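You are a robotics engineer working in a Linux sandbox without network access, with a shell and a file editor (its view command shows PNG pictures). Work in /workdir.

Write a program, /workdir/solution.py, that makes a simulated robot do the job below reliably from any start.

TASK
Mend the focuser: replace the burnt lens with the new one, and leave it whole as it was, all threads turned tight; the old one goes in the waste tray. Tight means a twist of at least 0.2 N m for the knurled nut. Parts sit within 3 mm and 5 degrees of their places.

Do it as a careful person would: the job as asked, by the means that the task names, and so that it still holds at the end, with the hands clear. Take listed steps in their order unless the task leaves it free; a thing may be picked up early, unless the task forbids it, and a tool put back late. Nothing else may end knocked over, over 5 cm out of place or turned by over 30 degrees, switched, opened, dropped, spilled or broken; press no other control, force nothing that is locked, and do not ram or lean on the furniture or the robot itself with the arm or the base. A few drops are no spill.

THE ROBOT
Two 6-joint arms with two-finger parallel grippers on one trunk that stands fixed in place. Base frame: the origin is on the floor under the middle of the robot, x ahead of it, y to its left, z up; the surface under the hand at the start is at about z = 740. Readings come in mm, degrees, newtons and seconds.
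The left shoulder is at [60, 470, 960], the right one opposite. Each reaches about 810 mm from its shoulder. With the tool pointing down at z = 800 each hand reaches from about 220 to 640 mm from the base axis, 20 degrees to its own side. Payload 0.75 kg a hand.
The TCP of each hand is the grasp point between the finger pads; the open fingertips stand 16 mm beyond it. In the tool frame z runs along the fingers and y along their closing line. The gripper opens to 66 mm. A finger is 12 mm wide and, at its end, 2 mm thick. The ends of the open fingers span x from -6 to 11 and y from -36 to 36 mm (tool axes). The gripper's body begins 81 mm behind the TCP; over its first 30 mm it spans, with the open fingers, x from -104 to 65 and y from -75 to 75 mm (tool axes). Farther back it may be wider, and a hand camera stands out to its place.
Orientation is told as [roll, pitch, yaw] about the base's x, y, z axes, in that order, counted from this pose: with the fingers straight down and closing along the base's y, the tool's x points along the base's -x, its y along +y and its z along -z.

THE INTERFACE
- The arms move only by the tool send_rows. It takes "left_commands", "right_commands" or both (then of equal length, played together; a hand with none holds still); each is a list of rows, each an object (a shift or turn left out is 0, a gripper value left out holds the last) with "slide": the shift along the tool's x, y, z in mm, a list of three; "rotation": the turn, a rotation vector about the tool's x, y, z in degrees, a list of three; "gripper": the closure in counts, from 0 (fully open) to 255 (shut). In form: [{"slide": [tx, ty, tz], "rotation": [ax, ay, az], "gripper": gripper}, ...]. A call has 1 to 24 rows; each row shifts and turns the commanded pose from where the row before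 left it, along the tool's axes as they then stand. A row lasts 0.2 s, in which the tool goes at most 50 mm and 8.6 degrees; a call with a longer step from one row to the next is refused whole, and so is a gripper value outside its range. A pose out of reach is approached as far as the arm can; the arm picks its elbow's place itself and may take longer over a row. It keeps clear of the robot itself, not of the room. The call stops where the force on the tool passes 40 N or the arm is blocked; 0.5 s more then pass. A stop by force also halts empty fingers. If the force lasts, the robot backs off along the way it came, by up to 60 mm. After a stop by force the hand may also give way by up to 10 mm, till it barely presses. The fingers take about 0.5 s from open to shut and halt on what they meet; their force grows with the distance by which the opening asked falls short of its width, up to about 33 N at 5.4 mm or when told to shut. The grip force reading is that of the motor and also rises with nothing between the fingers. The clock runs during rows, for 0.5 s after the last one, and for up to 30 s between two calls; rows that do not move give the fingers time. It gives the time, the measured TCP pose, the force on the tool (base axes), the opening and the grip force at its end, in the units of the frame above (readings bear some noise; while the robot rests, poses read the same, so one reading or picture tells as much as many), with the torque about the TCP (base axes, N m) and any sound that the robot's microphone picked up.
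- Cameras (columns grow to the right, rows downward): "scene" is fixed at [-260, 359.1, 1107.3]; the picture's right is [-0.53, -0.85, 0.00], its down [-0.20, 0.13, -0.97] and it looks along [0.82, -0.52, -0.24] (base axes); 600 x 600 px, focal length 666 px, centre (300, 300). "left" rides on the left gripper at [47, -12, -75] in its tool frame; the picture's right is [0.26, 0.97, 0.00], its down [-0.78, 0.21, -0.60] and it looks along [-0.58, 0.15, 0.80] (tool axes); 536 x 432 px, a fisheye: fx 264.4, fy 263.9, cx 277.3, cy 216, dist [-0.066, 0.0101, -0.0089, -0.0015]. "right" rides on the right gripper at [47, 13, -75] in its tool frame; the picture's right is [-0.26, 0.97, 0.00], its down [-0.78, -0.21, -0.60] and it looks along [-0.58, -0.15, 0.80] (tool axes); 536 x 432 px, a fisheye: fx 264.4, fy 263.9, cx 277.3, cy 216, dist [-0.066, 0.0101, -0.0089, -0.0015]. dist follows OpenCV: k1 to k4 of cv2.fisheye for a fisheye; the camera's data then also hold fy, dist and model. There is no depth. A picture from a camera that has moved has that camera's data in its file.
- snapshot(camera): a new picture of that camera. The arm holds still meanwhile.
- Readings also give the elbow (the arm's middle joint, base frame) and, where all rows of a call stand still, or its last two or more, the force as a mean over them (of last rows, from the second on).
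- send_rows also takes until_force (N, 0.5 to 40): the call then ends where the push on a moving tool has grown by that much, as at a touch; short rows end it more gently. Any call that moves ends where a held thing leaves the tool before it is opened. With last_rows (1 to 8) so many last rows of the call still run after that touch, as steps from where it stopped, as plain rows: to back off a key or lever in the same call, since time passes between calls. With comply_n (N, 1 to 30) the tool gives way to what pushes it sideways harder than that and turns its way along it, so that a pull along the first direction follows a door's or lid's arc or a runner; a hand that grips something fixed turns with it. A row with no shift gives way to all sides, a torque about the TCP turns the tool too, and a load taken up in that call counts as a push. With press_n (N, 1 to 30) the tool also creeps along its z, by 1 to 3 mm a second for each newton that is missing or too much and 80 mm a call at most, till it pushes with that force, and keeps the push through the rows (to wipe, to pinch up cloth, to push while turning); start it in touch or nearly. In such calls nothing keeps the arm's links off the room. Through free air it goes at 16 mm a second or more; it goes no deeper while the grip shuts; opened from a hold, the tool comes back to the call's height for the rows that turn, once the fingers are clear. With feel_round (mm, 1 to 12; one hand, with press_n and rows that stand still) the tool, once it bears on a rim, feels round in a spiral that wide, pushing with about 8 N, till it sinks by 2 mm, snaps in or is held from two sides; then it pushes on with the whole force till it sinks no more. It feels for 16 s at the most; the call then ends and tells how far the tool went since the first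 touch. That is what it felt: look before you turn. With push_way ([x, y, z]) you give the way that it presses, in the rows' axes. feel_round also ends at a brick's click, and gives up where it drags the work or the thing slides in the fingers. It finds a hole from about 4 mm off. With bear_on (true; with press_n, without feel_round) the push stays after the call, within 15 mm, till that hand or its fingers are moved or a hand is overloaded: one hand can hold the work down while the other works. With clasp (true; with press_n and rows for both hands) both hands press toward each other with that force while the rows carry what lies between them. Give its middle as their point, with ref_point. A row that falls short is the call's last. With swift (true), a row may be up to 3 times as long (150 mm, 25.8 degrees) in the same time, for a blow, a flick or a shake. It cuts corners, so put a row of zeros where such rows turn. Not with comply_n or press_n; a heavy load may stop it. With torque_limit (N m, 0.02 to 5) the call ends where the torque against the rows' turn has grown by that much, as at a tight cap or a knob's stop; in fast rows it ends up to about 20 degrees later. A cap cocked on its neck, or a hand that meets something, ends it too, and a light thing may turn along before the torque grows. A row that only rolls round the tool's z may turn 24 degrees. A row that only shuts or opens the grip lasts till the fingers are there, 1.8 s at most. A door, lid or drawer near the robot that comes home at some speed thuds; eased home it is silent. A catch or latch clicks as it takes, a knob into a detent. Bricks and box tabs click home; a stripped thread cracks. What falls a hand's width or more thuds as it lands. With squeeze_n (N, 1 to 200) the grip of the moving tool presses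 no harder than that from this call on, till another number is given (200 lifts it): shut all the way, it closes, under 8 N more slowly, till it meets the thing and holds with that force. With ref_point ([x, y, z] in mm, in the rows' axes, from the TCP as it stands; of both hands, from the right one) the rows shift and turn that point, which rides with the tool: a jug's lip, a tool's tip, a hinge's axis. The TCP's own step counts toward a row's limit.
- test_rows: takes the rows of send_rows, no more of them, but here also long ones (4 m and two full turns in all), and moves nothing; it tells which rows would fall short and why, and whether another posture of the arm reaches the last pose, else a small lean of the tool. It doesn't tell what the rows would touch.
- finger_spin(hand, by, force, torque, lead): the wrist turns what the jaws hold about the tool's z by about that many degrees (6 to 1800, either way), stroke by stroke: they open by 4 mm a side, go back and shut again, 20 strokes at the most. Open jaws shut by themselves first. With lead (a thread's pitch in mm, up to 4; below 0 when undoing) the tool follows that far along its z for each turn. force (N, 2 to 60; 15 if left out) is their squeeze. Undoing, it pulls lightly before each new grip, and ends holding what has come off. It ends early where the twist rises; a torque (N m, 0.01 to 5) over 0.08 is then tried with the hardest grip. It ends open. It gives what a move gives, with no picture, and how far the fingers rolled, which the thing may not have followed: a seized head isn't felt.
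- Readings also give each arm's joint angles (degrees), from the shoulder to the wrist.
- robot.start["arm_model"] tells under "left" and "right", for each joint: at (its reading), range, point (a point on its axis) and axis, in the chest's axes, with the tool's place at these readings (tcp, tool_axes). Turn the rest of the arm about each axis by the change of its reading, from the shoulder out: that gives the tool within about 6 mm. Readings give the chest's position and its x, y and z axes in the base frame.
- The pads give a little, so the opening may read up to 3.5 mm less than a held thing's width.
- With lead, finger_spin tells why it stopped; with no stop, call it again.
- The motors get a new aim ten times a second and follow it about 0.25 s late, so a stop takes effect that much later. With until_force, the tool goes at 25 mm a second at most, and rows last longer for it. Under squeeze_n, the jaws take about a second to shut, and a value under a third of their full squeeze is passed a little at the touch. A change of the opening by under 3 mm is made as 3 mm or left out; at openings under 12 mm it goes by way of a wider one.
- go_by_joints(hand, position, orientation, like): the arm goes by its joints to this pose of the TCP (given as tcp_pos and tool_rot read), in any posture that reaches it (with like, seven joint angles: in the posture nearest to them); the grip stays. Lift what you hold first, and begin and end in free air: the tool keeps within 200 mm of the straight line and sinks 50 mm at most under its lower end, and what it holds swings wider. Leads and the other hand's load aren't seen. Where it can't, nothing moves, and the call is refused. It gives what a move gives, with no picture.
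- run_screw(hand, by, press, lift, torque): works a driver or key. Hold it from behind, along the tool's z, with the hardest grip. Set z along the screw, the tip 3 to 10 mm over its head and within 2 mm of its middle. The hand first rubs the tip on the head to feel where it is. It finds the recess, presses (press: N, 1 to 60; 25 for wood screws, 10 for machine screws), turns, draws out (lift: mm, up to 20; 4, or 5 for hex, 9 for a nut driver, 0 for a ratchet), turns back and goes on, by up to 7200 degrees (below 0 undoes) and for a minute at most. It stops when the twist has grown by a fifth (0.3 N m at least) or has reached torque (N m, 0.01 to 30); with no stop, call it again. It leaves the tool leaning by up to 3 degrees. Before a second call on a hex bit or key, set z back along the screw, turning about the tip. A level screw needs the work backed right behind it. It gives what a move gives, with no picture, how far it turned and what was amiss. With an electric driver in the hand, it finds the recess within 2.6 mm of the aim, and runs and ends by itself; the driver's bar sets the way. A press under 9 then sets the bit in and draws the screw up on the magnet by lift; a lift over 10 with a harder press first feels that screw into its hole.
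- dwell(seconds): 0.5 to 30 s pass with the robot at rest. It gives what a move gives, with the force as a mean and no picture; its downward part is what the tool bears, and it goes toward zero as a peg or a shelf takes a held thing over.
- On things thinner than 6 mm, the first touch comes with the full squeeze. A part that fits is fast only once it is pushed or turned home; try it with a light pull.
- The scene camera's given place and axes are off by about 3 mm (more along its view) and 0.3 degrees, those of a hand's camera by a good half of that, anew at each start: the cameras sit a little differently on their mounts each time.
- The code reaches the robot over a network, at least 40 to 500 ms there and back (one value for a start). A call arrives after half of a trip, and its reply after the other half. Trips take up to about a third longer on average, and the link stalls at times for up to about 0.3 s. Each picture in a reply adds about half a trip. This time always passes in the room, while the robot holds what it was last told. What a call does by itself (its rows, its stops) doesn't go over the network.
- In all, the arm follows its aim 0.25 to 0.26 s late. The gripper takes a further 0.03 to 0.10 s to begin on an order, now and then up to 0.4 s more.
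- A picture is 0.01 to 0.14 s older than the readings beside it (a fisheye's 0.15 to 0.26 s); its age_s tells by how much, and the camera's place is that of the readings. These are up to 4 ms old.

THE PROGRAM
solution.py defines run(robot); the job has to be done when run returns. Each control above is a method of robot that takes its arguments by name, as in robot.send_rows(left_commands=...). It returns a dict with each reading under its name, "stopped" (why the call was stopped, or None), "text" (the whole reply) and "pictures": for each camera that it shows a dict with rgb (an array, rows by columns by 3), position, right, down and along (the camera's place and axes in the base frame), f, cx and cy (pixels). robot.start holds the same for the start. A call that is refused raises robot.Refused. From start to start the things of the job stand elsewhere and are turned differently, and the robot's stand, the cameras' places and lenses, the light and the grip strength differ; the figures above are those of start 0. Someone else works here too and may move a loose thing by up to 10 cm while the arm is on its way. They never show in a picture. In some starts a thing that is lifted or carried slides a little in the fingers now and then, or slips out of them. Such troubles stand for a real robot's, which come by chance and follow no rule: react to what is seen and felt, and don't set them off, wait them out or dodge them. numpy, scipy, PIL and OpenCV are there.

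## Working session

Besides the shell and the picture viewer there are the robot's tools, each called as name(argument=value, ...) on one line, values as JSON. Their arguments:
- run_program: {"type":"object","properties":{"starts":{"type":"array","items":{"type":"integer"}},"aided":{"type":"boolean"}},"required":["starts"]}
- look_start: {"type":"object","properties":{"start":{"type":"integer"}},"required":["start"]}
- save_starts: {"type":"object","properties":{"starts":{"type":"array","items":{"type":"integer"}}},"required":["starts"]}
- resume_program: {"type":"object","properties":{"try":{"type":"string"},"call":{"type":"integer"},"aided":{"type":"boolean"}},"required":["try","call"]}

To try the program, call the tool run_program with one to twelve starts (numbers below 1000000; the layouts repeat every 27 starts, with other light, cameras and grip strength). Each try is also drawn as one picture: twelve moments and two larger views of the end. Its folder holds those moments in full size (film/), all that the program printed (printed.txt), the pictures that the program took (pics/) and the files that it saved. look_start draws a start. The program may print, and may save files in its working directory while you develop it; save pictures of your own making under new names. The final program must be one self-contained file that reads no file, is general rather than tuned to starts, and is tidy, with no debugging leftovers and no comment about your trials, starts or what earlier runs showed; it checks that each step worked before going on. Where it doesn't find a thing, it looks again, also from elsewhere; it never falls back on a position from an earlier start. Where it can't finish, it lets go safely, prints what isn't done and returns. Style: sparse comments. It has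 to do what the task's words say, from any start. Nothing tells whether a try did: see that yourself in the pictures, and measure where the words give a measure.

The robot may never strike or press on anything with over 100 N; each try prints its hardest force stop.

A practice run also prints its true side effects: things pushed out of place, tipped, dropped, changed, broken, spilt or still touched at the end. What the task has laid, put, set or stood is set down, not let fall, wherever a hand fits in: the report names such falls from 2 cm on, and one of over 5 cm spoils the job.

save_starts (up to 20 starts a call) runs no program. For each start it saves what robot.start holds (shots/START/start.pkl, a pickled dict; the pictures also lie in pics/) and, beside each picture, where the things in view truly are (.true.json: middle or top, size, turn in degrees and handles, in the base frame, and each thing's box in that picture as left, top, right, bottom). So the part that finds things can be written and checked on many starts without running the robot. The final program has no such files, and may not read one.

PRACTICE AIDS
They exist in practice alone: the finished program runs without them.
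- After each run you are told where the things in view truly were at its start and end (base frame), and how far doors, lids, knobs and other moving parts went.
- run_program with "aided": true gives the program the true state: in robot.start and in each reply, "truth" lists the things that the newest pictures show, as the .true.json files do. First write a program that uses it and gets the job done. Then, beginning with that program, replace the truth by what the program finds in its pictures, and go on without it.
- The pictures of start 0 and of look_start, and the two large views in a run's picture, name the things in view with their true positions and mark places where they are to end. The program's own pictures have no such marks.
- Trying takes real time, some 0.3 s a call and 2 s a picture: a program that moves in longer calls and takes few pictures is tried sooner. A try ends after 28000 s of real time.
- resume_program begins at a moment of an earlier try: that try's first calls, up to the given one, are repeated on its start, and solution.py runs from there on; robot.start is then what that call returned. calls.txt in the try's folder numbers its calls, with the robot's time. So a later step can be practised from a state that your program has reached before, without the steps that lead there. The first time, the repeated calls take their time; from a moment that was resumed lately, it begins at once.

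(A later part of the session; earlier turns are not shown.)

run_program(starts=[0,5,16,17,21,25], aided=true)

```text
start 0: the program ran to its end; ended at 222 s after 73 calls; force stops 0; side effects: lh nut1 is still touched; picture: runs/040_start0/film.png
truly, at the start (base frame, mm): service stand middle [530.0, -252.0, 805.0], turned -89.0 degrees; collimator middle [528.0, -254.0, 774.0], turned -89.0 degrees; spacer block middle [529.0, -253.0, 793.0], turned -89.0 degrees; lens middle [492.0, -330.0, 752.0], turned -43.0 degrees; cover glass middle [531.0, -250.0, 828.0], turned -89.0 degrees; nozzle plate middle [532.0, -248.0, 852.0], turned -89.0 degrees; knurled nut middle [531.0, -202.0, 851.0], turned -89.0 degrees; knurled nut middle [533.0, -293.0, 859.0], turned -89.0 degrees; burnt lens middle [530.0, -251.0, 812.0], turned -89.0 degrees; waste tray top [397.0, 6.0, 744.0], turned 107.0 degrees; waste tray middle [397.0, 6.0, 755.0], turned 107.0 degrees; cylinder barrel middle [245.0, 290.0, 765.0], turned -81.0 degrees
truly, at the end (base frame, mm): service stand middle [531.0, -251.0, 805.0], turned -89.0 degrees; collimator middle [530.0, -254.0, 774.0], turned -89.0 degrees; spacer block middle [531.0, -252.0, 793.0], turned -89.0 degrees; lens middle [493.0, -329.0, 752.0], turned -43.0 degrees; cover glass middle [532.0, -249.0, 828.0], turned -89.0 degrees; nozzle plate middle [533.0, -247.0, 852.0], turned -89.0 degrees; knurled nut middle [533.0, -201.0, 851.0], turned -89.0 degrees; knurled nut middle [534.0, -293.0, 859.0], turned -85.0 degrees; burnt lens middle [532.0, -251.0, 812.0], turned -89.0 degrees; waste tray top [397.0, 6.0, 744.0], turned 107.0 degrees; cylinder barrel middle [245.0, 290.0, 765.0],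 turned -81.0 degrees; waste tray middle [397.0, 6.0, 755.0], turned 107.0 degrees; leaflet middle [776.0, 34.0, 873.0], turned -81.0 degrees
begin S527,-256 y-88 z8 t[ 5 -3] L[ 73 -36 -12] y45 top24 t10
nut 0 60 23.1 S527,-256 y-88 z8 t[ 5 -3] L[ 73 -36 -12] y46 top24 t10
STOP
hoist 19.4 [1 0 0] 0.0 S524,-258 y-90 z8 t[ 5 -3] L[ 73 -37 -12] y45 top24 t10
   [1 0 0] S524,-258 y-90 z8 t[ 5 -3] L[ 73 -37 -12] y45 top24 t10
   [0 0 0] S524,-258 y-90 z8 t[ 5 -3] L[ 73 -37 -12] y45 top24 t10
hoist -10.3 [ 2 -1 17] 0.0 S524,-258 y-90 z8 t[ 4 -3] L[ 72 -37 -12] y46 top24 t10
   [ 0  1 10] S525,-257 y-90 z8 t[ 4 -3] L[ 73 -35 -12] y46 top24 t10
hoist 11.6 [-3  0 -2] 0.0 S525,-258 y-90 z8 t[ 5 -2] L[ 73 -37 -12] y46 top24 t10
   [1 0 0] S525,-258 y-90 z8 t[ 5 -2] L[ 73 -37 -12] y46 top24 t10
   [0 1 0] S525,-258 y-90 z8 t[ 5 -2] L[ 73 -37 -12] y46 top24 t10
hoist -17.3 [-2  0 21] 0.0 S526,-258 y-89 z8 t[ 4 -3] L[ 73 -37 -12] y45 top24 t10
   [-1  0 12] S529,-256 y-88 z8 t[ 5 -2] L[ 72 -37 -12] y45 top24 t10

start 5: the program ran to its end; ended at 199 s after 63 calls; force stops 0; side effects: lh nut1 is still touched; picture: runs/040_start5/film.png
truly, at the start (base frame, mm): service stand middle [545.0, -122.0, 801.0], turned -77.0 degrees; collimator middle [544.0, -123.0, 770.0], turned -77.0 degrees; spacer block middle [545.0, -123.0, 789.0], turned -77.0 degrees; lens middle [519.0, -185.0, 756.0], turned -114.0 degrees; cover glass middle [546.0, -121.0, 824.0], turned -77.0 degrees; nozzle plate middle [547.0, -120.0, 848.0], turned -77.0 degrees; knurled nut middle [536.0, -76.0, 850.0], turned -77.0 degrees; knurled nut middle [558.0, -165.0, 852.0], turned -77.0 degrees; burnt lens middle [545.0, -122.0, 808.0], turned -77.0 degrees; waste tray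 top [560.0, 330.0, 744.0], turned -90.0 degrees; cylinder barrel middle [295.0, 390.0, 765.0], turned -81.0 degrees; waste tray middle [560.0, 330.0, 755.0], turned -90.0 degrees
truly, at the end (base frame, mm): service stand middle [552.0, -118.0, 801.0], turned -80.0 degrees; collimator middle [549.0, -118.0, 771.0], turned -80.0 degrees; spacer block middle [551.0, -118.0, 789.0], turned -80.0 degrees; lens middle [521.0, -181.0, 756.0], turned -114.0 degrees; cover glass middle [554.0, -117.0, 824.0], turned -80.0 degrees; nozzle plate middle [556.0, -117.0, 848.0], turned -80.0 degrees; knurled nut middle [548.0, -72.0, 851.0], turned -80.0 degrees; knurled nut middle [564.0, -162.0, 851.0], turned -80.0 degrees; burnt lens middle [552.0, -118.0, 808.0], turned -80.0 degrees; waste tray top [560.0, 330.0, 744.0], turned -90.0 degrees; cylinder barrel middle [295.0, 390.0, 765.0], turned -81.0 degrees; leaflet middle [811.0, 2.0, 873.0], turned -72.0 degrees; waste tray middle [560.0, 330.0, 755.0], turned -90.0 degrees
begin S543,-124 y-76 z4 t[ 2 -3] L[ 54 -38  1] y-37 top32 t8
nut 0 60 23.1 S543,-124 y-76 z4 t[ 2 -3] L[ 54 -38  1] y-37 top32 t8
STOP
hoist 23.2 [6 3 1] 0.0 S544,-124 y-75 z4 t[ 2 -2] L[ 54 -38  1] y-37 top32 t8
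   [1 1 1] S544,-124 y-75 z4 t[ 2 -2] L[ 54 -37  1] y-37 top32 t8
   [0 1 0] S544,-124 y-75 z4 t[ 2 -2] L[ 54 -37  1] y-37 top32 t8
hoist -13.8 [ 6  1 16] 0.0 S544,-123 y-75 z4 t[ 0 -5] L[ 54 -38  0] y-37 top32 t8
   [ 1 -1 10] S545,-121 y-78 z4 t[ 0 -5] L[ 56 -37  1] y-34 top33 t8
hoist 12.8 [-6 -3 -1] 0.0 S545,-121 y-78 z4 t[ 2 -3] L[ 56 -38  1] y-35 top32 t8
   [-2 -1  0] S545,-121 y-78 z4 t[ 2 -3] L[ 56 -38  1] y-35 top32 t8
   [-2 -2 -1] S545,-121 y-78 z4 t[ 2 -3] L[ 56 -38  1] y-35 top32 t8
hoist -12.0 [ 4  0 15] 0.0 S546,-120 y-79 z4 t[ 0 -5] L[ 57 -38  0] y-34 top33 t8
   [ 2  0 11] S547,-119 y-79 z4 t[ 0 -5] L[ 57 -37  1] y-34 top33 t8

start 16: the program ran to its end; ended at 214 s after 70 calls; force stops 0; side effects: lh nut1 is still touched; picture: runs/040_start16/film.png
truly, at the start (base frame, mm): service stand middle [427.0, -105.0, 797.0], turned -12.0 degrees; collimator middle [427.0, -105.0, 766.0], turned -12.0 degrees; spacer block middle [427.0, -105.0, 785.0], turned -12.0 degrees; lens middle [522.0, -95.0, 749.0], turned -58.0 degrees; cover glass middle [427.0, -105.0, 820.0], turned -12.0 degrees; nozzle plate middle [427.0, -105.0, 843.0], turned -12.0 degrees; knurled nut middle [382.0, -96.0, 847.0], turned -12.0 degrees; knurled nut middle [472.0, -114.0, 847.0], turned -12.0 degrees; burnt lens middle [427.0, -105.0, 804.0], turned -12.0 degrees; waste tray top [521.0, 115.0, 744.0], turned 125.0 degrees; waste tray middle [521.0, 115.0, 755.0], turned 125.0 degrees; cylinder barrel middle [245.0, 390.0, 765.0], turned -81.0 degrees
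truly, at the end (base frame, mm): service stand middle [427.0, -108.0, 797.0], turned -13.0 degrees; collimator middle [427.0, -108.0, 766.0], turned -13.0 degrees; spacer block middle [427.0, -108.0, 785.0], turned -13.0 degrees; lens middle [522.0, -100.0, 749.0], turned -62.0 degrees; cover glass middle [427.0, -108.0, 820.0], turned -13.0 degrees; nozzle plate middle [427.0, -108.0, 843.0], turned -13.0 degrees; knurled nut middle [383.0, -98.0, 847.0], turned -13.0 degrees; knurled nut middle [472.0, -119.0, 847.0], turned -14.0 degrees; burnt lens middle [427.0, -108.0, 804.0], turned -13.0 degrees; waste tray top [521.0, 115.0, 744.0], turned 125.0 degrees; waste tray middle [521.0, 115.0, 755.0], turned 125.0 degrees; cylinder barrel middle [245.0, 390.0, 765.0], turned -81.0 degrees; leaflet middle [794.0, -49.0, 873.0], turned -88.0 degrees
begin S427,-105 y-11 z0 t[0 0] L[91 29 1] y-46 top19 t3
nut 0 -45 23.4 S427,-105 y-11 z0 t[0 0] L[91 29 1] y-47 top19 t3
hoist 10.5 [ -9  -7 -24] 23.1 S427,-109 y-13 z4 t[3 0] L[90 30 3] y-48 top33 t6
   [ 2  2 -1] S427,-108 y-13 z0 t[0 0] L[91 30 2] y-48 top20 t3
   [0 2 0] S427,-108 y-13 z0 t[0 0] L[91 30 2] y-48 top20 t3
STOP
hoist 0.1 [ 1  1 -1] 0.0 S427,-108 y-13 z0 t[0 0] L[91 30 2] y-48 top20 t3
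   [-1  1  0] S427,-108 y-13 z0 t[0 0] L[91 30 2] y-48 top20 t3
hoist 11.1 [-4 -3 -3] 0.0 S427,-108 y-13 z0 t[0 0] L[91 30 2] y-48 top20 t3
   [1 0 1] S427,-108 y-13 z0 t[0 0] L[91 30 2] y-48 top20 t3
   [0 1 0] S427,-108 y-13 z0 t[0 0] L[91 30 2] y-48 top20 t3
hoist -52.1 [ 1  1 16] 0.0 S427,-108 y-13 z0 t[0 0] L[91 30 1] y-48 top20 t3
   [-1 -1 11] S427,-108 y-12 z0 t[0 0] L[91 29 1] y-49 top20 t3

start 17: the program ran to its end; ended at 204 s after 71 calls; force stops 0; side effects: lh nut1 is still touched; picture: runs/040_start17/film.png
truly, at the start (base frame, mm): service stand middle [517.0, -183.0, 797.0], turned -23.0 degrees; collimator middle [517.0, -183.0, 766.0], turned -23.0 degrees; spacer block middle [517.0, -183.0, 785.0], turned -23.0 degrees; lens middle [607.0, -190.0, 750.0], turned -68.0 degrees; cover glass middle [516.0, -183.0, 820.0], turned -23.0 degrees; nozzle plate middle [516.0, -183.0, 844.0], turned -23.0 degrees; knurled nut middle [474.0, -165.0, 847.0], turned -23.0 degrees; knurled nut middle [559.0, -201.0, 847.0], turned -23.0 degrees; burnt lens middle [516.0, -183.0, 804.0], turned -23.0 degrees; waste tray top [510.0, 180.0, 744.0], turned -90.0 degrees; cylinder barrel middle [245.0, 240.0, 765.0], turned -81.0 degrees; waste tray middle [510.0, 180.0, 755.0], turned -90.0 degrees
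truly, at the end (base frame, mm): service stand middle [515.0, -185.0, 797.0], turned -24.0 degrees; collimator middle [515.0, -185.0, 766.0], turned -24.0 degrees; spacer block middle [515.0, -185.0, 785.0], turned -24.0 degrees; lens middle [609.0, -192.0, 750.0], turned -70.0 degrees; cover glass middle [515.0, -185.0, 820.0], turned -24.0 degrees; nozzle plate middle [515.0, -185.0, 843.0], turned -24.0 degrees; knurled nut middle [473.0, -166.0, 847.0], turned -24.0 degrees; knurled nut middle [557.0, -203.0, 847.0], turned -25.0 degrees; burnt lens middle [515.0, -185.0, 804.0], turned -24.0 degrees; waste tray top [510.0, 180.0, 744.0], turned -90.0 degrees; leaflet middle [831.0, -129.0, 873.0], turned -84.0 degrees; cylinder barrel middle [245.0, 240.0, 765.0], turned -81.0 degrees; waste tray middle [510.0, 180.0, 755.0], turned -90.0 degrees
begin S517,-183 y-23 z0 t[0 0] L[86 29 1] y-44 top21 t5
nut 0 -45 23.0 S516,-183 y-23 z0 t[1 0] L[86 29 2] y-44 top22 t5
STOP
hoist 19.7 [2 1 1] 0.0 S515,-186 y-24 z0 t[0 0] L[88 33 3] y-46 top22 t5
   [1 0 1] S515,-186 y-24 z0 t[0 0] L[88 33 3] y-46 top22 t5
   [1 0 0] S515,-186 y-24 z0 t[0 0] L[88 33 3] y-46 top22 t5
hoist -15.0 [-2 -2 16] 0.0 S515,-186 y-25 z0 t[0 0] L[89 33 2] y-45 top20 t4
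   [-2 -1 14] S515,-185 y-24 z0 t[0 0] L[89 31 2] y-46 top20 t4
hoist 11.1 [-6 -3 -1] 0.0 S515,-185 y-24 z0 t[0 0] L[89 31 2] y-47 top20 t4
   [0 0 0] S515,-185 y-24 z0 t[0 0] L[89 31 2] y-47 top20 t4
   [0 0 0] S515,-185 y-24 z0 t[0 0] L[89 31 2] y-47 top20 t4
hoist -14.3 [ 1  1 15] 0.0 S515,-185 y-24 z0 t[0 0] L[89 31 2] y-47 top20 t4
   [-4 -1 12] S515,-185 y-23 z0 t[0 0] L[89 32 2] y-46 top21 t4

start 21: the program ran to its end; ended at 211 s after 82 calls; force stops 0; side effects: lh nut1 is still touched; picture: runs/040_start21/film.png
truly, at the start (base frame, mm): service stand middle [535.0, -231.0, 800.0], turned -74.0 degrees; collimator middle [533.0, -231.0, 769.0], turned -74.0 degrees; spacer block middle [534.0, -231.0, 788.0], turned -74.0 degrees; lens middle [495.0, -298.0, 754.0], turned -104.0 degrees; cover glass middle [536.0, -230.0, 823.0], turned -74.0 degrees; nozzle plate middle [538.0, -230.0, 846.0], turned -74.0 degrees; knurled nut middle [525.0, -186.0, 850.0], turned -74.0 degrees; knurled nut middle [551.0, -274.0, 850.0], turned -74.0 degrees; burnt lens middle [535.0, -230.0, 807.0], turned -74.0 degrees; waste tray top [505.0, -17.0, 744.0], turned 167.0 degrees; waste tray middle [505.0, -17.0, 755.0], turned 167.0 degrees; cylinder barrel middle [295.0, 240.0, 765.0], turned -81.0 degrees; leaflet middle [770.0, -58.0, 873.0], turned -93.0 degrees
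truly, at the end (base frame, mm): service stand middle [555.0, -226.0, 799.0], turned -91.0 degrees; collimator middle [554.0, -225.0, 768.0], turned -91.0 degrees; spacer block middle [555.0, -225.0, 787.0], turned -91.0 degrees; lens middle [496.0, -285.0, 754.0], turned -120.0 degrees; cover glass middle [556.0, -226.0, 822.0], turned -91.0 degrees; nozzle plate middle [557.0, -226.0, 846.0], turned -91.0 degrees; knurled nut middle [558.0, -180.0, 849.0], turned -91.0 degrees; knurled nut middle [557.0, -272.0, 849.0], turned -84.0 degrees; burnt lens middle [556.0, -225.0, 806.0], turned -91.0 degrees; waste tray top [505.0, -17.0, 744.0], turned 167.0 degrees; waste tray middle [505.0, -17.0, 755.0], turned 167.0 degrees; leaflet middle [770.0, -58.0, 873.0], turned -93.0 degrees; cylinder barrel middle [295.0, 240.0, 765.0], turned -81.0 degrees
begin S531,-231 y-74 z3 t[ 0 -4] L[ 54 -54  0] y-29 top29 t6
nut 0 75 23.5 S533,-231 y-74 z3 t[ 0 -3] L[ 54 -55  0] y-29 top29 t6
STOP
hoist 33.0 [1 1 0] 0.0 S534,-233 y-78 z2 t[ 0 -3] L[ 55 -55  1] y-29 top29 t6
   [0 0 0] S534,-233 y-78 z2 t[ 0 -3] L[ 55 -55  1] y-29 top29 t6
   [-1 -1 -1] S534,-233 y-78 z2 t[ 0 -3] L[ 55 -55  1] y-29 top29 t6
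hoist -26.8 [ 0  0 16] 0.0 S536,-232 y-78 z2 t[ 0 -3] L[ 55 -55  1] y-29 top29 t6
   [ 1  1 11] S543,-229 y-83 z2 t[ 0 -3] L[ 57 -55  1] y-28 top29 t6
hoist 10.3 [-3 -1 -2] 0.0 S544,-228 y-85 z2 t[ 0 -3] L[ 58 -56  1] y-28 top29 t6
   [ 0  2 -1] S544,-228 y-85 z2 t[ 0 -3] L[ 58 -56  1] y-28 top29 t6
   [ 1  0 -1] S544,-228 y-85 z2 t[ 0 -3] L[ 58 -56  1] y-28 top29 t6
hoist -16.8 [-1  1 16] 0.0 S545,-228 y-86 z2 t[ 0 -3] L[ 58 -55  1] y-28 top28 t6
   [ 2  0 11] S553,-225 y-91 z2 t[-1 -2] L[ 61 -56  2] y-28 top28 t6

start 25: the program ran to its end; ended at 211 s after 77 calls; force stops 0; side effects: none; picture: runs/040_start25/film.png
truly, at the start (base frame, mm): service stand middle [408.0, -119.0, 799.0], turned -63.0 degrees; collimator middle [409.0, -118.0, 768.0], turned -63.0 degrees; spacer block middle [408.0, -119.0, 787.0], turned -63.0 degrees; lens middle [470.0, -163.0, 753.0], turned -74.0 degrees; cover glass middle [407.0, -119.0, 822.0], turned -63.0 degrees; nozzle plate middle [406.0, -120.0, 846.0], turned -63.0 degrees; knurled nut middle [385.0, -79.0, 849.0], turned -63.0 degrees; knurled nut middle [427.0, -161.0, 849.0], turned -63.0 degrees; burnt lens middle [407.0, -119.0, 806.0], turned -63.0 degrees; waste tray top [458.0, 160.0, 744.0], turned -59.0 degrees; waste tray middle [458.0, 160.0, 755.0], turned -59.0 degrees; cylinder barrel middle [245.0, 390.0, 765.0], turned -81.0 degrees
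truly, at the end (base frame, mm): service stand middle [382.0, -126.0, 799.0], turned -58.0 degrees; collimator middle [383.0, -125.0, 768.0], turned -58.0 degrees; spacer block middle [382.0, -125.0, 787.0], turned -58.0 degrees; lens middle [456.0, -167.0, 753.0], turned -63.0 degrees; cover glass middle [381.0, -126.0, 822.0], turned -58.0 degrees; nozzle plate middle [380.0, -127.0, 846.0], turned -58.0 degrees; knurled nut middle [355.0, -88.0, 849.0], turned -58.0 degrees; knurled nut middle [404.0, -166.0, 849.0], turned -56.0 degrees; burnt lens middle [381.0, -126.0, 806.0], turned -58.0 degrees; waste tray top [458.0, 160.0, 744.0], turned -59.0 degrees; cylinder barrel middle [245.0, 390.0, 765.0], turned -81.0 degrees; waste tray middle [458.0, 160.0, 755.0], turned -59.0 degrees; leaflet middle [795.0, -28.0, 873.0], turned -87.0 degrees
begin S410,-118 y-62 z2 t[0 2] L[68 34 2] y-11 top27 t6
nut 0 75 23.7 S409,-118 y-62 z2 t[0 2] L[68 34 2] y-10 top27 t6
STOP
hoist 28.9 [3 3 0] 0.0 S397,-126 y-63 z2 t[0 3] L[69 35 1] y-8 top27 t6
   [0 0 0] S397,-126 y-63 z2 t[0 3] L[69 35 1] y-8 top27 t6
   [0 0 0] S397,-126 y-63 z2 t[0 3] L[69 35 1] y-8 top27 t6
hoist -32.9 [2 2 4] 0.0 S395,-125 y-61 z2 t[0 2] L[71 35 2] y-9 top27 t6
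   [0 0 2] S387,-124 y-59 z2 t[0 2] L[73 39 1] y-5 top27 t6
hoist 10.4 [ 0  0 -4] 0.0 S384,-124 y-57 z2 t[0 3] L[74 39 1] y-5 top27 t6
   [ 2  2 -1] S384,-124 y-57 z2 t[0 3] L[74 39 1] y-5 top27 t6
   [ 2  2 -1] S384,-124 y-57 z2 t[0 3] L[74 39 1] y-5 top27 t6
hoist -16.3 [1 2 3] 0.0 S384,-124 y-57 z2 t[0 3] L[74 39 1] y-5 top27 t6
   [-1 -1  1] S384,-124 y-57 z2 t[0 3] L[74 39 1] y-5 top27 t6
```

```bash
cd /workdir; for d in runs/0{1[4-9],2[0-8],3[4-8]}_start{0,16,17}; do [ -d $d ] && { echo "== $d"; head -c 1100 $d/printed.txt; }; done
```

```text
== runs/014_start0
  see 0 stand 0.8 [ 525.75 -247.09  748.77] -94.9 tilt [3.01 2.65] moved [-4.25  4.91  8.77]
  see 1 stand 0.75 [ 530.85 -254.81  750.49] -95.7 tilt [2.91 2.91] moved [ 5.1  -7.72  1.72]
  see 2 stand 0.91 [ 527.83 -252.84  749.4 ] -95.5 tilt [2.99 2.5 ] moved [-3.02  1.97 -1.09]
  see 3 stand 0.82 [ 524.75 -255.71  748.6 ] -95.6 tilt [3.21 2.58] moved [-3.07 -2.86 -0.81]
calibrated [-1.62 -0.21  5.35  0.11  0.14] [   0.    526.93 -255.64  749.15] [-4.58  2.51] -90.17143893081834 9.3
[([530.0, -252.0, 805.0], -89.0, 5)] [([492.0, -330.0, 752.0], -43.0, 10), ([530.0, -251.0, 812.0], -89.0, 5)]
  see 4 stand 0.84 [ 527.27 -255.55  748.6 ] -90.0 tilt [2.17 4.81] moved [ 0.34  0.09 -0.54]
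5 [-0.2  0.1  0.6] [  0.5   0.3 -18.5] [ 0.26 -0.37  0.12] [-0.2  -1.51 -0.75  0.06  0.78 -0.19] 47.3 [([530.0, -252.0, 805.0], -89.0, 5)] [([492.0, -330.0, 752.0], -42.0, 10)]
10 [-1.1  0.   0.5] [  2.6   2.2 -20.2] [ 0.26 -0.43  0.01] [-0.23 -1.84 -1.17  0.22  1.3  -0.29] 47.3 [([529.0, -252.0, 805.0], -89.0, 5)] [([491.0, -330.0, 752.0], -42.0, 10)]
15 [-4.4 -1.4  1.2] [ -5.3  -3.2 -25.2] [ 0.24 -0.3== runs/015_start0
calibrated [-1.78 -0.09  5.2   0.16  0.09] [  -0.    526.75 -256.21  749.15] [-4.71  2.58] -90.35072970085305 13.2
[ 0.73 -0.68 -0.  ] [-0.37  0.34 -0.87] [-0.63  0.59  0.5 ]
met True (array([-1.05, -2.18, -2.97]), array([-0.13, -0.1 ,  0.52]))
grip 31.2
stand [531.0, -248.0, 805.0] -90.0 5 lens [ 78. -39.] 751.0 47.0 8
   ! 29 ['stopped in row 3 (right hand): the held thing left the tool; the commanded pose is now the measured one']
8 [ 9.2 -2.2 10.5] [-0.7 -0.4 -0.1] 0.0 stand [529.0, -244.0, 805.0] -91.0 5 lens [ 78. -40.] 752.0 46.0 10
== runs/016_start0
calibrated [-1.77 -0.09  5.2   0.16  0.1 ] [   0.    526.76 -256.18  749.14] [-4.71  2.58] -90.34689505833681 13.2
lean 0 [-0.1   0.09 -0.99]
0.662698464151166 [ 492.82 -330.25  745.51] [-0.06 -0.04]
0.6099659991398817 [ 492.48 -329.93  744.64] [0.08 0.11]
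met True (array([-2.9 , -0.27,  2.78]), array([-0.01,  0.66,  0.04]))
grip 21.6
stand [531.0, -251.0, 805.0] -89.0 5 lens [ 77. -38.] 751.0 47.0 8
8 [ 2.2  1.3 -0.1] [-11.3   1.5   8.4] 21.6 stand [532.0, -249.0, 805.0] -88.0 5 lens [ 78. -39.] 751.0 47.0 9
16 [ 5.7  1.5 -0.2] [-11.2   4.4   5.7] 21.6 stand [534.0, -249.0, 805.0] -87.0 5 lens [ 77. -39.] 751.0 47.0 9
24 [11.   0.9 -0.1] [-11.1   6.8   7.3] 21.8 stand [536.0, -249.0, 805.0] -85.0 5 lens [ 77. -40.] 751.0 46.0 9
32 [16.5  0.  -0.5] [-10.5   8.5   4.8] 21.8 stand [538.0, -250.0, 805.0] -83.0 5 lens [ 77. -40.] 751.0 46.0 8
42 [24.7 -5.4 -0.3] [-9.5  8.5  8.3] 21.8 stand [541.0, -255.0, 805.0] -80.0 5 lens [ 77. -40.] 751.0 46.0 9
52 [ 32.  -10.5  -0.4] [-10.3   9.1   4.6] 21.8 stand [544.0, -260.0, 805.0] -78.0 5 lens [ 78. -39.] 751.0 46.0 8
62 [ 38.5 -15.9  -0.2] [-== runs/017_start0
== runs/018_start0
calibrated [-1.81 -0.22  5.16  0.11  0.13] [   0.    527.13 -256.24  748.99] [-4.73  2.5 ] -90.36102223005906 11.5
grasp (0, 0, -10) (np.float64(7.149531778953762), np.float64(11.283489407015413))
met True [-1.38 -1.38 -1.49] grip 17.2 S [532.0, -250.0, 805.0] -88.0 5 L [ 77. -40.] 751.0 46.0 8
[ 0.72 -0.7  -0.  ] [ 0.01 -1.    0.06]
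   ! 23 ['stopped in row 4 (right hand): the held thing left the tool; the commanded pose is now the measured one']
0 12 -26 [ 1.   0.2 -0.4] 0.0 S [532.0, -249.0, 805.0] -88.0 5 L [ 78. -39.] 752.0 47.0 10
== runs/019_start16
calibrated [-0.28  0.87 -2.41 -0.21  0.1 ] [  -0.    424.73 -104.76  739.93] [-0.03  0.42] -11.277658285573843 2.9
calibrated [-0.24  0.46 -2.58 -0.2   0.1 ] [  -0.08  426.22 -104.72  740.  ] [-0.  0.] -11.454027088265203 3.2
lean 60 [-0.85  0.17 -0.5 ] [ 0.49 -0.1  -0.87]
Traceback (most recent call last):
  File "solution.py", line 5, in run
    j,h,W=begin(robot); h.move(tool_at([420,-420,960],20)); left_hold(j); g=j.left
                                                            ~~~~~~~~~^^^
  File "/workdir/tmp/common.py", line 44, in left_hold
    A=raised(G,45)@pose([0,0,-40]); h.move(raised(A,60)); h.move(A,still=2); align(j,h)
                                    ~~~~~~^^^^^^^^^^^^^^
  File "/workdir/dev/hand.py", line 86, in move
    if qs is None: raise Trouble('a place is out of reach')
                   ^^^^^^^^^^^^^^^^^^^^^^^^^^^^^^^^^^^^^^^^
hand.Trouble:== runs/014_start17
  see 0 stand 0.85 [ 516.62 -169.16  741.5 ] -25.5 tilt [ 0.13 -2.9 ] moved [-0.38 13.84  1.5 ]
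  see 1 stand 0.87 [ 517.91 -174.77  744.09] -26.6 tilt [-0.22 -2.97] moved [ 1.29 -5.61  2.59]
  see 2 stand 0.86 [ 516.19 -174.3   742.19] -26.6 tilt [-0.15 -2.9 ] moved [-1.72  0.47 -1.9 ]
  see 3 stand 0.84 [ 514.09 -174.38  741.05] -26.5 tilt [-0.   -3.05] moved [-2.1  -0.08 -1.13]
calibrated [-2.94  0.46  2.4   0.02  0.06] [  -0.    513.94 -182.16  741.23] [-0.01  0.48] -23.948621590557188 21.9
calibrated [-2.95  0.    2.24  0.01  0.07] [  -1.41  515.55 -182.2   740.  ] [-0.  0.] -24.094381835662027 22.4
[([517.0, -183.0, 797.0], -23.0, 0)] [([607.0, -190.0, 750.0], -68.0, 5), ([516.0, -183.0, 804.0], -23.0, 0)]
  see 4 stand 0.81 [ 515.72 -181.95  740.45] -24.4 tilt [0.04 0.08] moved [0.16 0.25 0.45]
5 [-1.1 -0.1  0.4] [  3.6   2.4 -13.5] [ 0.08 -0.1  -0.1 ] [ 0.1  -1.52 -0.77 -0.23  0.58  0.03] 47.6 [([515.0, -184.0, 797.0], -23.0, 0)] [([607.0, -190.0, 751.0], -68.0, 5)]
10 [-2.3 -0.2  0.6] [  0.4   1.  -18.5] [ 0.46 -0.4  -0.01] [-0.03 -1.89 -1.04 -0.24  0.86  0.24] 47.6 [([514.0== runs/016_start17
calibrated [-2.58  0.56  2.71 -0.02  0.05] [   0.    513.46 -180.75  741.37] [0.35 0.63] -23.654947596464524 21.8
calibrated [-2.94 -0.03  2.28 -0.02  0.05] [  -1.54  515.64 -182.12  740.  ] [0. 0.] -24.06871322988681 22.7
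lean 20 [ 0.27  0.25 -0.93]
0.7757510840613758 [ 611.2  -190.77  744.63] [-0.09 -0.04]
0.7902513464084773 [ 611.58 -191.95  744.71] [-0.08 -0.03]
met True (array([ -1.19,  -0.43, -13.67]), array([-0.43,  0.2 , -0.06]))
grip 0.0
stand [515.0, -184.0, 797.0] -23.0 0 lens [87. 30.] 750.0 -46.0 5
8 [ 0.3 -1.3 -0.8] [2.4 4.1 8.8] 0.0 stand [515.0, -184.0, 797.0] -23.0 0 lens [87. 30.] 750.0 -46.0 5
== runs/018_start17
calibrated [-2.47  0.43  2.8   0.06  0.06] [  -0.    514.16 -180.4   741.38] [0.44 0.45] -23.624272971694296 22.2
calibrated [-2.91  0.02  2.38  0.05  0.06] [  -1.47  515.73 -182.06  740.  ] [0. 0.] -24.032286583446474 22.8
grasp (140, 16, 0) (np.float64(34.234339298003235), np.float64(8.85522023399892))
   ! 22 ['stopped in row 2 (right hand): the force on the tool passed its limit at 40 N (the readings are from after the stop); the commanded pose is now the measured one']
   ! 23 ['stopped in row 1 (right hand): the held thing left the tool; the commanded pose is now the measured one']
met True [-0.49 -2.85  3.74] grip 0.0 S [521.0, -183.0, 799.0] -17.0 2 L [89. 35.] 751.0 -48.0 6
[ 0.35 -0.94  0.  ] [ 0.91 -0.41 -0.  ]
Traceback (most recent call last):
  File "solution.py", line 12, in run
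    r=h.play([h.ik(h.untrue(T),h.q)+trim],still=1,free=False)
begin S [530, -252, 805] -89 5 L [ 77. -39.] [740, 764] 46 10
press at -46 (30, 0, 0)
4.0 [ 0.85 -0.49 -2.41] [-1.  -0.1  1.6] S [530, -252, 805] -89 5 L [ 77. -39.] [740, 764] 46 10
1.0 [ 0.95 -0.69  0.89] [-0.8 -0.6  2.4] S [530, -252, 805] -89 5 L [ 77. -39.] [740, 764] 46 10
-2.0 [ 1.35 -0.49  4.19] [-1.6 -0.7  1.9] S [530, -252, 805] -89 5 L [ 77. -39.] [740, 764] 46 10
-5.0 [ 0.85 -0.59  7.09] [-2.1 -1.3  3.4] S [530, -252, 805] -89 5 L [ 77. -39.] [740, 763] 47 8
-8.0 [ 0.25 -0.89  7.99] [-1.  -0.7  3.7] S [529, -251, 805] -89 5 L [ 78. -37.] [739, 765] 47 8
-11.0 [-0.55 -1.29  8.59] [-1.3 -0.6  9.8] S [528, -250, 805] -89 6 L [ 78. -36.] [738, 766] 47 8
-14.0 [-1.45 -1.99  8.59] [-2.  -1.4 13.1] S [529, -249, 805] -89 6 L [ 78. -37.] [738, 766] 47 8
-17.0 [-2.25 -2.89  9.09] [-4.5 -2.  17.8] S [530, -248, 805] -89 6 L [ 79. -37.] [738, 766] 47 8
-20.0 [-3.15 -3.59  9.09] [-4.8 -1.  23.6] S [530, -247, 805] -89 6 L [ 79. -36.] [738, 766] 47 9
-23.0 [-4.05 -4.49  9.09] [-6.  -1.5 28.1] S [531, -246, 805] -89 6 L [ 79. -36.] [738, 766] 47 8
-26.0 [-5.35 -5.19  9.09] [-7.2 -0.9 2== runs/023_start0
begin S [530, -252, 805] -89 5 L [ 77. -39.] [740, 764] 46 10
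held 0 47.3 S [530, -252, 805] -89 5 L [ 77. -39.] [740, 764] 47 10
0 0 3 [ 0.5 -0.  -0.2] [ -4.8  -1.8 -12.5] 47.3 S [530, -252, 805] -89 5 L [ 77. -40.] [740, 764] 46 10
2 0 6 [2.01 3.11 2.27] [ -7.6  -5.9 -15.6] 47.3 S [528, -251, 805] -90 5 L [ 78. -39.] [740, 764] 47 10
4 0 8 [2.51 4.89 4.4 ] [-10.2  -6.8 -17.8] 47.3 S [527, -250, 805] -90 5 L [ 77. -38.] [740, 764] 47 10
7 0 9 [4.82 1.37 5.93] [-12.3  -7.2 -25.6] 47.3 S [525, -240, 806] -89 5 L [ 76. -39.] [740, 765] 46 10
10 0 9 [4.64 0.52 6.72] [-13.5  -8.6 -27.3] 47.5 S [525, -232, 808] -90 4 L [ 76. -39.] [739, 765] 47 9
13 0 9 [  0.05  -1.9  -13.23] [-3.2 -1.2  0.7] 0.0 S [525, -226, 805] -90 5 L [ 78. -40.] [740, 764] 47 10
after S [498, -231, 805] -97 5 L [ 78. -40.] [740, 764] 46 10
== runs/025_start0
begin S [530, -252, 805] -89 5 L [ 77. -39.] [740, 764] 46 10
grasp (180, 8, 0) (np.float64(9.237877249549074), np.float64(12.752486996279696))
met True [-3.23 -1.76  0.83] grip 21.6 S [533, -249, 805] -88 5 L [ 78. -39.] [740, 763] 47 9
25 [0.2 0.3 0.1] [-2.3  0.8 -0.1] 21.6 S [533, -248, 805] -88 5 L [ 78. -39.] [740, 763] 47 8
40 [1.4 1.4 0.3] [-8.6 -1.8  7.5] 21.3 S [534, -247, 805] -88 5 L [ 78. -39.] [740, 763] 47 9
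55 [ -0.1 -11.9   0.4] [-9.3 -7.8 -0.6] 21.3 S [533, -261, 805] -88 5 L [ 77. -39.] [740, 763] 46 9
70 [  5.5 -12.7   0. ] [-8.7 -9.3  3.3] 21.6 S [535, -262, 805] -86 5 L [ 77. -39.] [740, 763] 46 9
70 [ -1.  -18.    0.2] [ -9.5 -11.1   4.5] 21.3 S [533, -268, 805] -88 5 L [ 77. -40.] [740, 763] 46 9
70 [  2.8 -17.6  -0.5] [-10.   -9.9   6.3] 21.6 S [534, -269, 805] -88 5 L [ 78. -39.] [740, 763] 47 9
after S [535, -264, 805] -87 5 L [ 78. -40.] [740, 764] 47 10
== runs/026_start0
begin S [530, -252, 805] -89 5 L [ 77. -39.] [740, 764] 46 10
held 0 47.3 S [530, -252, 805] -89 5 L [ 77. -39.] [740, 764] 47 10
haul True (array([-0.08, -0.55, -1.  ]), array([0.11, 1.68, 0.83])) [14.4  2.1 -0.1] S [316, -207, 805] -70 7 L [ 79. -37.] [738, 768] 46 10
True [ 314.35 -211.09  749.36] -71.27809173600573 S [318, -208, 805] -70 5 L [ 77. -39.] [740, 764] 46 10
left (40, 0, 1)
left 47.3 S [319, -208, 805] -70 5 L [ 78. -40.] [740, 764] 47 10
grasp (180, 8, 0) (np.float64(9.05292716268415), np.float64(13.044208725778944))
met True [-0.98 -0.68 -7.88] grip 0.0 S [320, -207, 805] -70 5 L [ 77. -40.] [740, 763] 46 9
10 -2 [ 2.2 -7.  -0.1] [1.4 0.9 2.3] [ 2.4 -0.3  5.9] 0.0 S [321, -204, 805] -70 5 L [ 78. -39.] [740, 764] 47 10
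after S [321, -204, 805] -70 5 L [ 77. -40.] [740, 764] 47 10
== runs/027_start0
begin S [530, -252, 805] -89 5 L [ 77. -39.] [740, 764] 46 10
(52, 0) out z20 [-1.  0. 18.]  S z8 t5 L [ 77 -39] top23 y47 t8 -> S z8 t5 L [ 77 -39] top24 y47 t10
(28, 12) out z29 [-1.  0. 18.]  S z8 t5 L [ 77 -40] top23 y46 t8 -> S z8 t5 L [ 77 -40] top24 y46 t10
(28, -12) out z17 [-4.  0. 18.]  S z8 t5 L [ 77 -39] top23 y47 t8 -> S z8 t5 L [ 78 -38] top24 y47 t10
(0, 0) in z30 [-3.  1. 17.]  S z8 t5 L [ 77 -39] top23 y47 t8 -> S z8 t5 L [ 77 -39] top24 y47 t10
(0, 20) in z30 [-7.  0. 19.]  S z8 t5 L [ 77 -39] top23 y47 t8 -> S z8 t5 L [ 77 -39] top24 y47 t10
(0, -20) out z21 [-6. -2. 19.]  S z8 t5 L [ 77 -40] top23 y47 t8 -> S z8 t5 L [ 77 -40] top24 y47 t10
(-28, 0) out z28 [-4.  1. 19.]  S z8 t5 L [ 77 -38] top23 y48 t8 -> S z8 t5 L [ 77 -39] top24 y48 t10
(-50, 0) out z18 [-5. -2. 20.]  S z8 t6 L [ 78 -37] top26 y47 t8 -> S z8 t5 L [ 78 -39] top23 y48 t8
(52, 0) out z-0 [-11.  -4.  19.]  S z8 t5 L [ 77 -39] top24 y47 t10 -> S z8 t5 L [ 79 -39] top23 y48 t9
(0, 0) in z30 [-4.  0. 19.]  S z8 t5 L [ 77 -40] top23 y47 t8 -> S z8 t5 L [ 79 -39] top24 y47 t10
(-28, 0) in z28 [-5. -0. == runs/028_start0
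begin S [530, -252, 805] -89 5 L [ 77. -39.] [740, 764] 46 10
grasp (0, 12, -10) [10. 20.] [[35.0, -0.0, 13.0], [65.0, 1.0, 5.0]]
met False 0.67 boss z 21.5 [ 0.91 -0.88 -0.62] grip 21.8 S z8 t5 L [ 77 -38] top23 y47 t8
3 [1. 0. 7.] [-0.  0.  0.] 0.0 S z8 t5 L [ 78 -40] top24 y46 t10
after S z8 t5 L [ 78 -40] top24 y46 t10
== runs/020_start16
calibrated [-0.35  0.69 -2.54 -0.23  0.07] [  -0.    425.42 -104.95  739.88] [-0.07  0.23] -11.40424542382958 2.8
calibrated [-0.28  0.46 -2.61 -0.23  0.08] [   0.01  426.25 -104.73  740.  ] [-0.  0.] -11.47788633310061 2.9
lean 50 [ 0.75 -0.15 -0.64] [-0.63  0.13 -0.77]
align 0.8 [ 0.01 -1.04  4.49] [-0.03 -0.91  0.46]
align 0.73 [ 0.02 -1.26  3.93] [ 0.15 -1.01  0.35]
left 47.4 S [427.0, -105.0, 797.0] -12.0 0 L [91. 30.] 749.0 -47.0 3
grasp (0, 0, -10) (np.float64(12.089165133119657), np.float64(9.636944955626781))
   ! 22 ['stopped in row 6 (right hand): the force on the tool passed its limit at 41 N (the readings are from after the stop); the commanded pose is now the measured one']
met True [ -2.43   0.24 -12.9 ] grip 0.0 S [426.0, -105.0, 797.0] -11.0 0 L [91. 29.] 749.0 -49.0 3
10 0 [ 4.8 -7.5 -0.1] [ 2.7  2.5 -0.2] [  9.9 -19.3  -5.8] 0.0 S [426.0, -105.0, 797.0] -12.0 0 L [91. 31.] 750.0 -48.0 3
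== runs/024_start16
begin S [427, -105, 797] -12 0 L [91. 30.] [739, 759] -46 3
left (40, 0, 1)
left 47.4 S [427, -105, 797] -12 0 L [91. 30.] [739, 759] -47 3
way -14 -60 [ 0.25 -0.85 -0.45] [-0.13  0.44 -0.89] room 40.61041476245261 59.774009349528875
met True 0.69 [ 0.78 -2.13 -3.67] [ 2.   1.2 -0.3] S [428, -104, 797] -11 0 L [90. 30.] [739, 761] -49 5
0 [ 3.8 -2.8  1.4] [ 5.2  2.9 -0.3] [ 0.5  1.1 -5.2] 47.7 S [426, -104, 797] -11 0 L [90. 30.] [739, 761] -49 5
after S [426, -103, 797] -11 0 L [91. 29.] [739, 760] -49 3
== runs/027_start16
begin S [427, -105, 797] -12 0 L [91. 30.] [739, 759] -46 3
(52, 0) out z20 [ 4.  3. -0.] STOP S z1 t1 L [91 30] top21 y-48 t6 -> S z0 t0 L [90 30] top20 y-48 t3
(28, 12) out z18 [6. 3. 1.] STOP S z3 t3 L [91 35] top22 y-51 t5 -> S z3 t3 L [91 35] top23 y-51 t5
(28, -12) out z15 [-2. -1.  0.] STOP S z2 t3 L [91 35] top22 y-51 t6 -> S z2 t2 L [91 34] top23 y-51 t6
(0, 0) out z19 [2. 1. 0.] STOP S z2 t2 L [90 36] top23 y-51 t6 -> S z2 t2 L [90 36] top23 y-51 t6
Traceback (most recent call last):
  File "solution.py", line 11, in run
    G=b[1]; j.travel(h,raised(G,15),TOP+70 if angle(G[:3,:3]@h.pose[:3,:3].T)<40 and gap(G,h.pose)<80 else TOP+165); h.move(G,step=6); R=h.pose[:3,:3]
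            ~~~~~~~~^^^^^^^^^^^^^^^^^^^^^^^^^^^^^^^^^^^^^^^^^^^^^^^^^^^^^^^^^^^^^^^^^^^^^^^^^^^^^^^^^^^^^^^^^^^^^^^
  File "/workdir/dev/job.py", line 43, in travel
    if T[2,3]<high-5: h.move(s== runs/022_start17
begin S [517, -183, 797] -23 0 L [86. 29.] [739, 761] -45 5
press at -46 (240, 0, -10)
4.0 [-0.84 -0.48 -2.74] [5.6 5.1 0.5] S [517, -183, 797] -23 0 L [86. 29.] [739, 761] -45 5
1.0 [-1.14 -0.68 -2.54] [-5.6 -3.   1.2] S [517, -183, 797] -23 0 L [86. 29.] [739, 761] -45 5
-2.0 [-1.64 -0.98 -2.44] [-6.  -3.1  1.7] S [517, -183, 797] -23 0 L [86. 29.] [739, 761] -45 5
-5.0 [-1.24 -0.68  1.66] [-9.  -4.9  2.5] S [517, -183, 797] -23 0 L [86. 29.] [739, 761] -45 5
-8.0 [-2.44 -1.38  3.66] [-4.2 -1.9  1.4] S [517, -183, 797] -23 0 L [86. 29.] [739, 761] -45 5
-11.0 [-4.54 -1.38  3.26] [-6.8 -6.   2.9] S [514, -183, 799] -24 2 L [89. 31.] [740, 761] -47 6
-14.0 [-2.64 -3.48  5.06] [-5.2 -3.8  1.8] S [514, -184, 799] -25 1 L [89. 33.] [739, 764] -48 6
-17.0 [-5.64 -3.88  4.66] [-0.2  2.4 16.8] S [510, -189, 800] -22 3 L [89. 35.] [739, 763] -49 6
-20.0 [-6.64 -4.48  3.96] [ 6.6  4.8 -0.2] S [508, -191, 799] -20 2 L [89. 36.] [739, 763] -48 6
after S [508, -188, 798] -19 2 L [89. 35.] [739, 764] -48 5
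== runs/023_start17
begin S [517, -183, 797] -23 0 L [86. 29.] [739, 761] -45 5
held 0 47.6 S [516, -183, 797] -23 0 L [87. 29.] [739, 762] -45 5
0 0 3 [ 0.8 -0.1 -0.1] [ 2.   1.8 -3.1] 47.6 S [515, -183, 797] -24 0 L [87. 31.] [739, 762] -45 5
2 0 6 [-1.36  1.55  2.88] [ 8.2  3.5 -3.6] 47.6 S [514, -183, 797] -24 0 L [87. 31.] [739, 762] -45 5
4 0 8 [-3.32  3.25  5.63] [18.   7.1 -5.2] 47.6 S [513, -183, 797] -24 0 L [88. 31.] [739, 762] -46 5
7 0 9 [-5.92  6.02  9.25] [22.6 11.2 -6.1] 47.6 S [511, -184, 797] -24 0 L [88. 31.] [739, 762] -46 5
10 0 9 [-7.    9.57 13.14] [23.9 10.9 -6.7] 47.6 S [508, -185, 797] -26 0 L [88. 32.] [739, 762] -45 5
13 0 9 [-8.85 12.49 16.51] [24.1  7.7 -6.6] 47.6 S [505, -186, 797] -26 0 L [88. 31.] [739, 762] -46 5
16 0 9 [-9.55 14.99 19.53] [24.1  7.9 -7.2] 47.6 S [501, -186, 797] -27 0 L [88. 32.] [739, 762] -46 5
16 10 9 [-9.48 15.68 19.53] [21.7  6.7 -6.8] 47.6 S [492, -183, 797] -27 0 L [88. 32.] [739, 762] -46 5
16 20 9 [-12.2   17.07  19.73] [26.9  8.5 -6.3] 47.6 S [486, -180, 797] -27 0 L [89. 31.] [739, 760] -46 4
16 35 9 [-11.99  16.02  19.73] [24.8  8.1 -8.6] 4== runs/035_start0
begin S527,-256 y-88 z8 t[ 5 -3] L[ 73 -36 -12] y45 top24 t10
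haul True S317,-214 y-68 z8 t[ 5 -3] L[ 72 -36 -12] y46 top24 t10
left (40, 0, 1) 47.3 S316,-214 y-68 z8 t[ 5 -3] L[ 73 -35 -12] y46 top24 t10
left 15 R [2 1 0] L [-3  7  5] 47.3 S319,-217 y-68 z8 t[ 5 -3] L[ 73 -36 -12] y46 top24 t10 
left 28 R [1 1 0] L [-6 17 18] 47.5 S322,-223 y-67 z8 t[ 4 -3] L[ 73 -37 -12] y45 top24 t10 
right 8 R [0 0 3] L [-1  0 14] 47.5 S323,-226 y-67 z8 t[ 5 -3] L[ 72 -37 -12] y45 top24 t10 
right 16 R [-5 -1 21] L [-2  9 16] 47.5 S325,-222 y-67 z8 t[ 4 -3] L[ 73 -36 -12] y46 top23 t8 
right 26 R [-9 -2 32] L [-2 11 17] 47.5 S327,-221 y-66 z8 t[ 4 -3] L[ 72 -36 -13] y46 top23 t8 
right 26 R [-5 -2 22] L [-4 10  5] 47.5 S331,-218 y-66 z8 t[ 4 -3] L[ 73 -37 -12] y47 top23 t8 
left 28 R [-1 -3 19] L [-4 17  9] 47.5 S334,-220 y-67 z8 t[ 4 -3] L[ 72 -36 -12] y48 top23 t8 
right 26 R [-6 -7 26] L [-4 15  8] 47.3 S335,-220 y-67 z8 t[ 4 -3] L[ 73 -35 -13] y48 top23 t9 
left 5 R [-6 -7 27] L [-6 18  5] 47.3 S335,-220 y-66 z8 t[ 4 -3] L[ 73 -36 -13] y48 top23 t9 
right 26 R [-4 -4 26] L [-6 17  7] 47.3 S33== runs/036_start0
begin S527,-256 y-88 z8 t[ 5 -3] L[ 73 -36 -12] y45 top24 t10
haul True S317,-213 y-68 z8 t[ 4 -3] L[ 74 -37 -11] y45 top24 t10
left (40, 0, 1) 47.3 S317,-213 y-69 z8 t[ 5 -2] L[ 74 -36 -12] y46 top24 t10
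dwell S317,-211 y-68 z8 t[ 4 -3] L[ 74 -36 -11] y45 top24 t10
dwell S318,-211 y-68 z8 t[ 5 -3] L[ 72 -36 -12] y45 top24 t10
grasp (180, 8, 0) [14 14]
met True [-0.   -0.8  11.06] grip 21.1 S320,-208 y-68 z8 t[ 4 -3] L[ 73 -37 -12] y46 top23 t9
0 [-4  4 -8] [ 2 -5 -1] 21.8  S325,-207 y-63 z8 t[6 0] L[ 74 -36 -11] y46 top27 t9 -> S326,-222 y-56 z8 t[ 5 -1] L[ 74 -36 -12] y44 top26 t8
1 [-2  0  0] [ 1 -3 -1] 0.0 STOPSTOP S326,-221 y-56 z8 t[ 4 -3] L[ 74 -36 -12] y45 top24 t10 -> S326,-221 y-56 z8 t[ 4 -3] L[ 74 -36 -12] y45 top24 t10
after S327,-221 y-55 z9 t[ 3 -7] L[ 74 -37 -11] y44 top31 t13
== runs/038_start0
begin S527,-256 y-88 z8 t[ 5 -3] L[ 73 -36 -12] y45 top24 t10
== runs/034_start16
begin S 427,-105 y-12 z0 t0 L [91 30] y-46 top19 t3
left (40, 0, 1) 47.4 S 427,-105 y-12 z0 t0 L [90 29] y-47 top20 t3
grasp (1, -20, 0) [10 31 72]
Traceback (most recent call last):
  File "solution.py", line 5, in run
    j,h,g=setup(robot); W=tab_grip(j,h,lens_truth(j)); h.look()
                          ~~~~~~~~^^^^^^^^^^^^^^^^^^^
  File "/workdir/tmp/common.py", line 62, in tab_grip
    h.move(raised(grasp(W,*o),20),step=8,still=2); W=see_lens(j,h,W,4)
    ~~~~~~^^^^^^^^^^^^^^^^^^^^^^^^^^^^^^^^^^^^^^^
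  File "/workdir/dev/hand.py", line 109, in move
    if qs is None: raise Trouble('a place is out of reach')
                   ^^^^^^^^^^^^^^^^^^^^^^^^^^^^^^^^^^^^^^^^
hand.Trouble: a place is out of reach
== runs/035_start16
begin S427,-105 y-11 z0 t[0 0] L[91 29 1] y-46 top19 t3
left (40, 0, 1) 47.4 S427,-105 y-11 z0 t[0 0] L[91 29 1] y-47 top19 t3
left 15 R [1 0 1] L [-6  2 13] 47.4 S427,-106 y-11 z0 t[0 0] L[91 31 1] y-48 top20 t3 
left 28 R [0 0 0] L [-5  3  9] 47.4 S427,-106 y-12 z0 t[0 0] L[91 31 1] y-48 top20 t3 STOP40
right 8 R [-8 -4  2] L [-2  4 -1] 47.4 S426,-106 y-11 z0 t[0 0] L[91 29 2] y-49 top20 t3 
right 16 R [6 3 1] L [0 1 0] 47.7 S425,-103 y-11 z2 t[0 3] L[90 30 -1] y-51 top23 t5 
right 26 R [-6 -3  4] L [-2  4  0] 48.0 S422,-105 y-10 z2 t[0 3] L[90 33 -1] y-49 top22 t6 STOP40
right 26 R [-6 -3  2] L [-3  4  0] 47.7 S419,-106 y-10 z1 t[0 2] L[89 34 1] y-48 top23 t5 
left 28 R [-4 -2  2] L [-8  8 10] 47.7 S419,-107 y-10 z1 t[0 2] L[88 33 1] y-47 top24 t5 
right 26 R [-15  -9  13] L [-8  8  8] 47.7 S417,-110 y-9 z1 t[0 2] L[88 34 1] y-47 top24 t5 
left 5 R [-13  -9  12] L [-4  0 10] 47.7 S416,-109 y-9 z1 t[0 2] L[88 36 1] y-46 top24 t5 
right 26 R [-21 -16  24] L [-8  6  8] 47.7 S416,-108 y-9 z1 t[0 2] L[87 36 0] y-45 top24 t5 
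lifted S415,-109 y-8 z1 t[0 1] L[88 36 1] y-46 top24 t5
after== runs/037_start16
begin S427,-105 y-11 z0 t[0 0] L[91 29 1] y-46 top19 t3
untouched S427,-105 y-11 z0 t[0 0] L[91 29 1] y-46 top19 t3
0 [0 0 2] S427,-106 y-11 z0 t[0 0] L[91 31 1] y-48 top19 t3
1 [1 1 1] S427,-106 y-11 z0 t[0 0] L[90 30 1] y-49 top20 t3
2 [-2 -1  3] S425,-105 y-10 z0 t[0 0] L[91 29 2] y-49 top22 t5
3 [0 0 2] S425,-105 y-11 z0 t[0 0] L[92 29 1] y-48 top19 t3
4 [0 0 3] S425,-105 y-11 z0 t[0 0] L[92 29 1] y-48 top19 t3
5 [-1  0  2] S425,-105 y-11 z0 t[0 0] L[92 29 1] y-48 top19 t3
6 [0 0 2] S425,-105 y-11 z0 t[0 0] L[92 29 1] y-48 top19 t3
7 [1 1 3] S425,-105 y-11 z0 t[0 0] L[92 29 1] y-48 top19 t3
after S425,-105 y-11 z0 t[0 0] L[92 29 1] y-48 top19 t3
== runs/038_start16
begin S427,-105 y-11 z0 t[0 0] L[91 29 1] y-46 top19 t3
== runs/037_start17
begin S517,-183 y-23 z0 t[0 0] L[86 29 1] y-44 top21 t5
untouched S517,-183 y-23 z0 t[0 0] L[86 29 1] y-44 top21 t5
0 [-3 -1  0] S512,-181 y-23 z0 t[0 0] L[90 32 2] y-45 top20 t4
1 [-3 -1  0] S513,-181 y-23 z0 t[0 0] L[89 31 2] y-45 top20 t4
2 [-3  0  0] S513,-181 y-23 z0 t[0 0] L[89 31 2] y-46 top20 t4
3 [-2  0  0] S513,-181 y-23 z0 t[0 0] L[90 32 1] y-45 top20 t3
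4 [-2  0  0] S513,-181 y-23 z0 t[0 0] L[90 32 2] y-45 top20 t3
5 [-2  0  0] S514,-181 y-23 z0 t[0 0] L[89 31 1] y-45 top20 t3
6 [-1  0 -1] S514,-181 y-23 z0 t[0 0] L[89 31 1] y-45 top20 t3
7 [-2  0  0] S514,-181 y-23 z0 t[0 0] L[89 31 1] y-45 top20 t3
after S514,-181 y-23 z0 t[0 0] L[89 31 1] y-45 top20 t3
```

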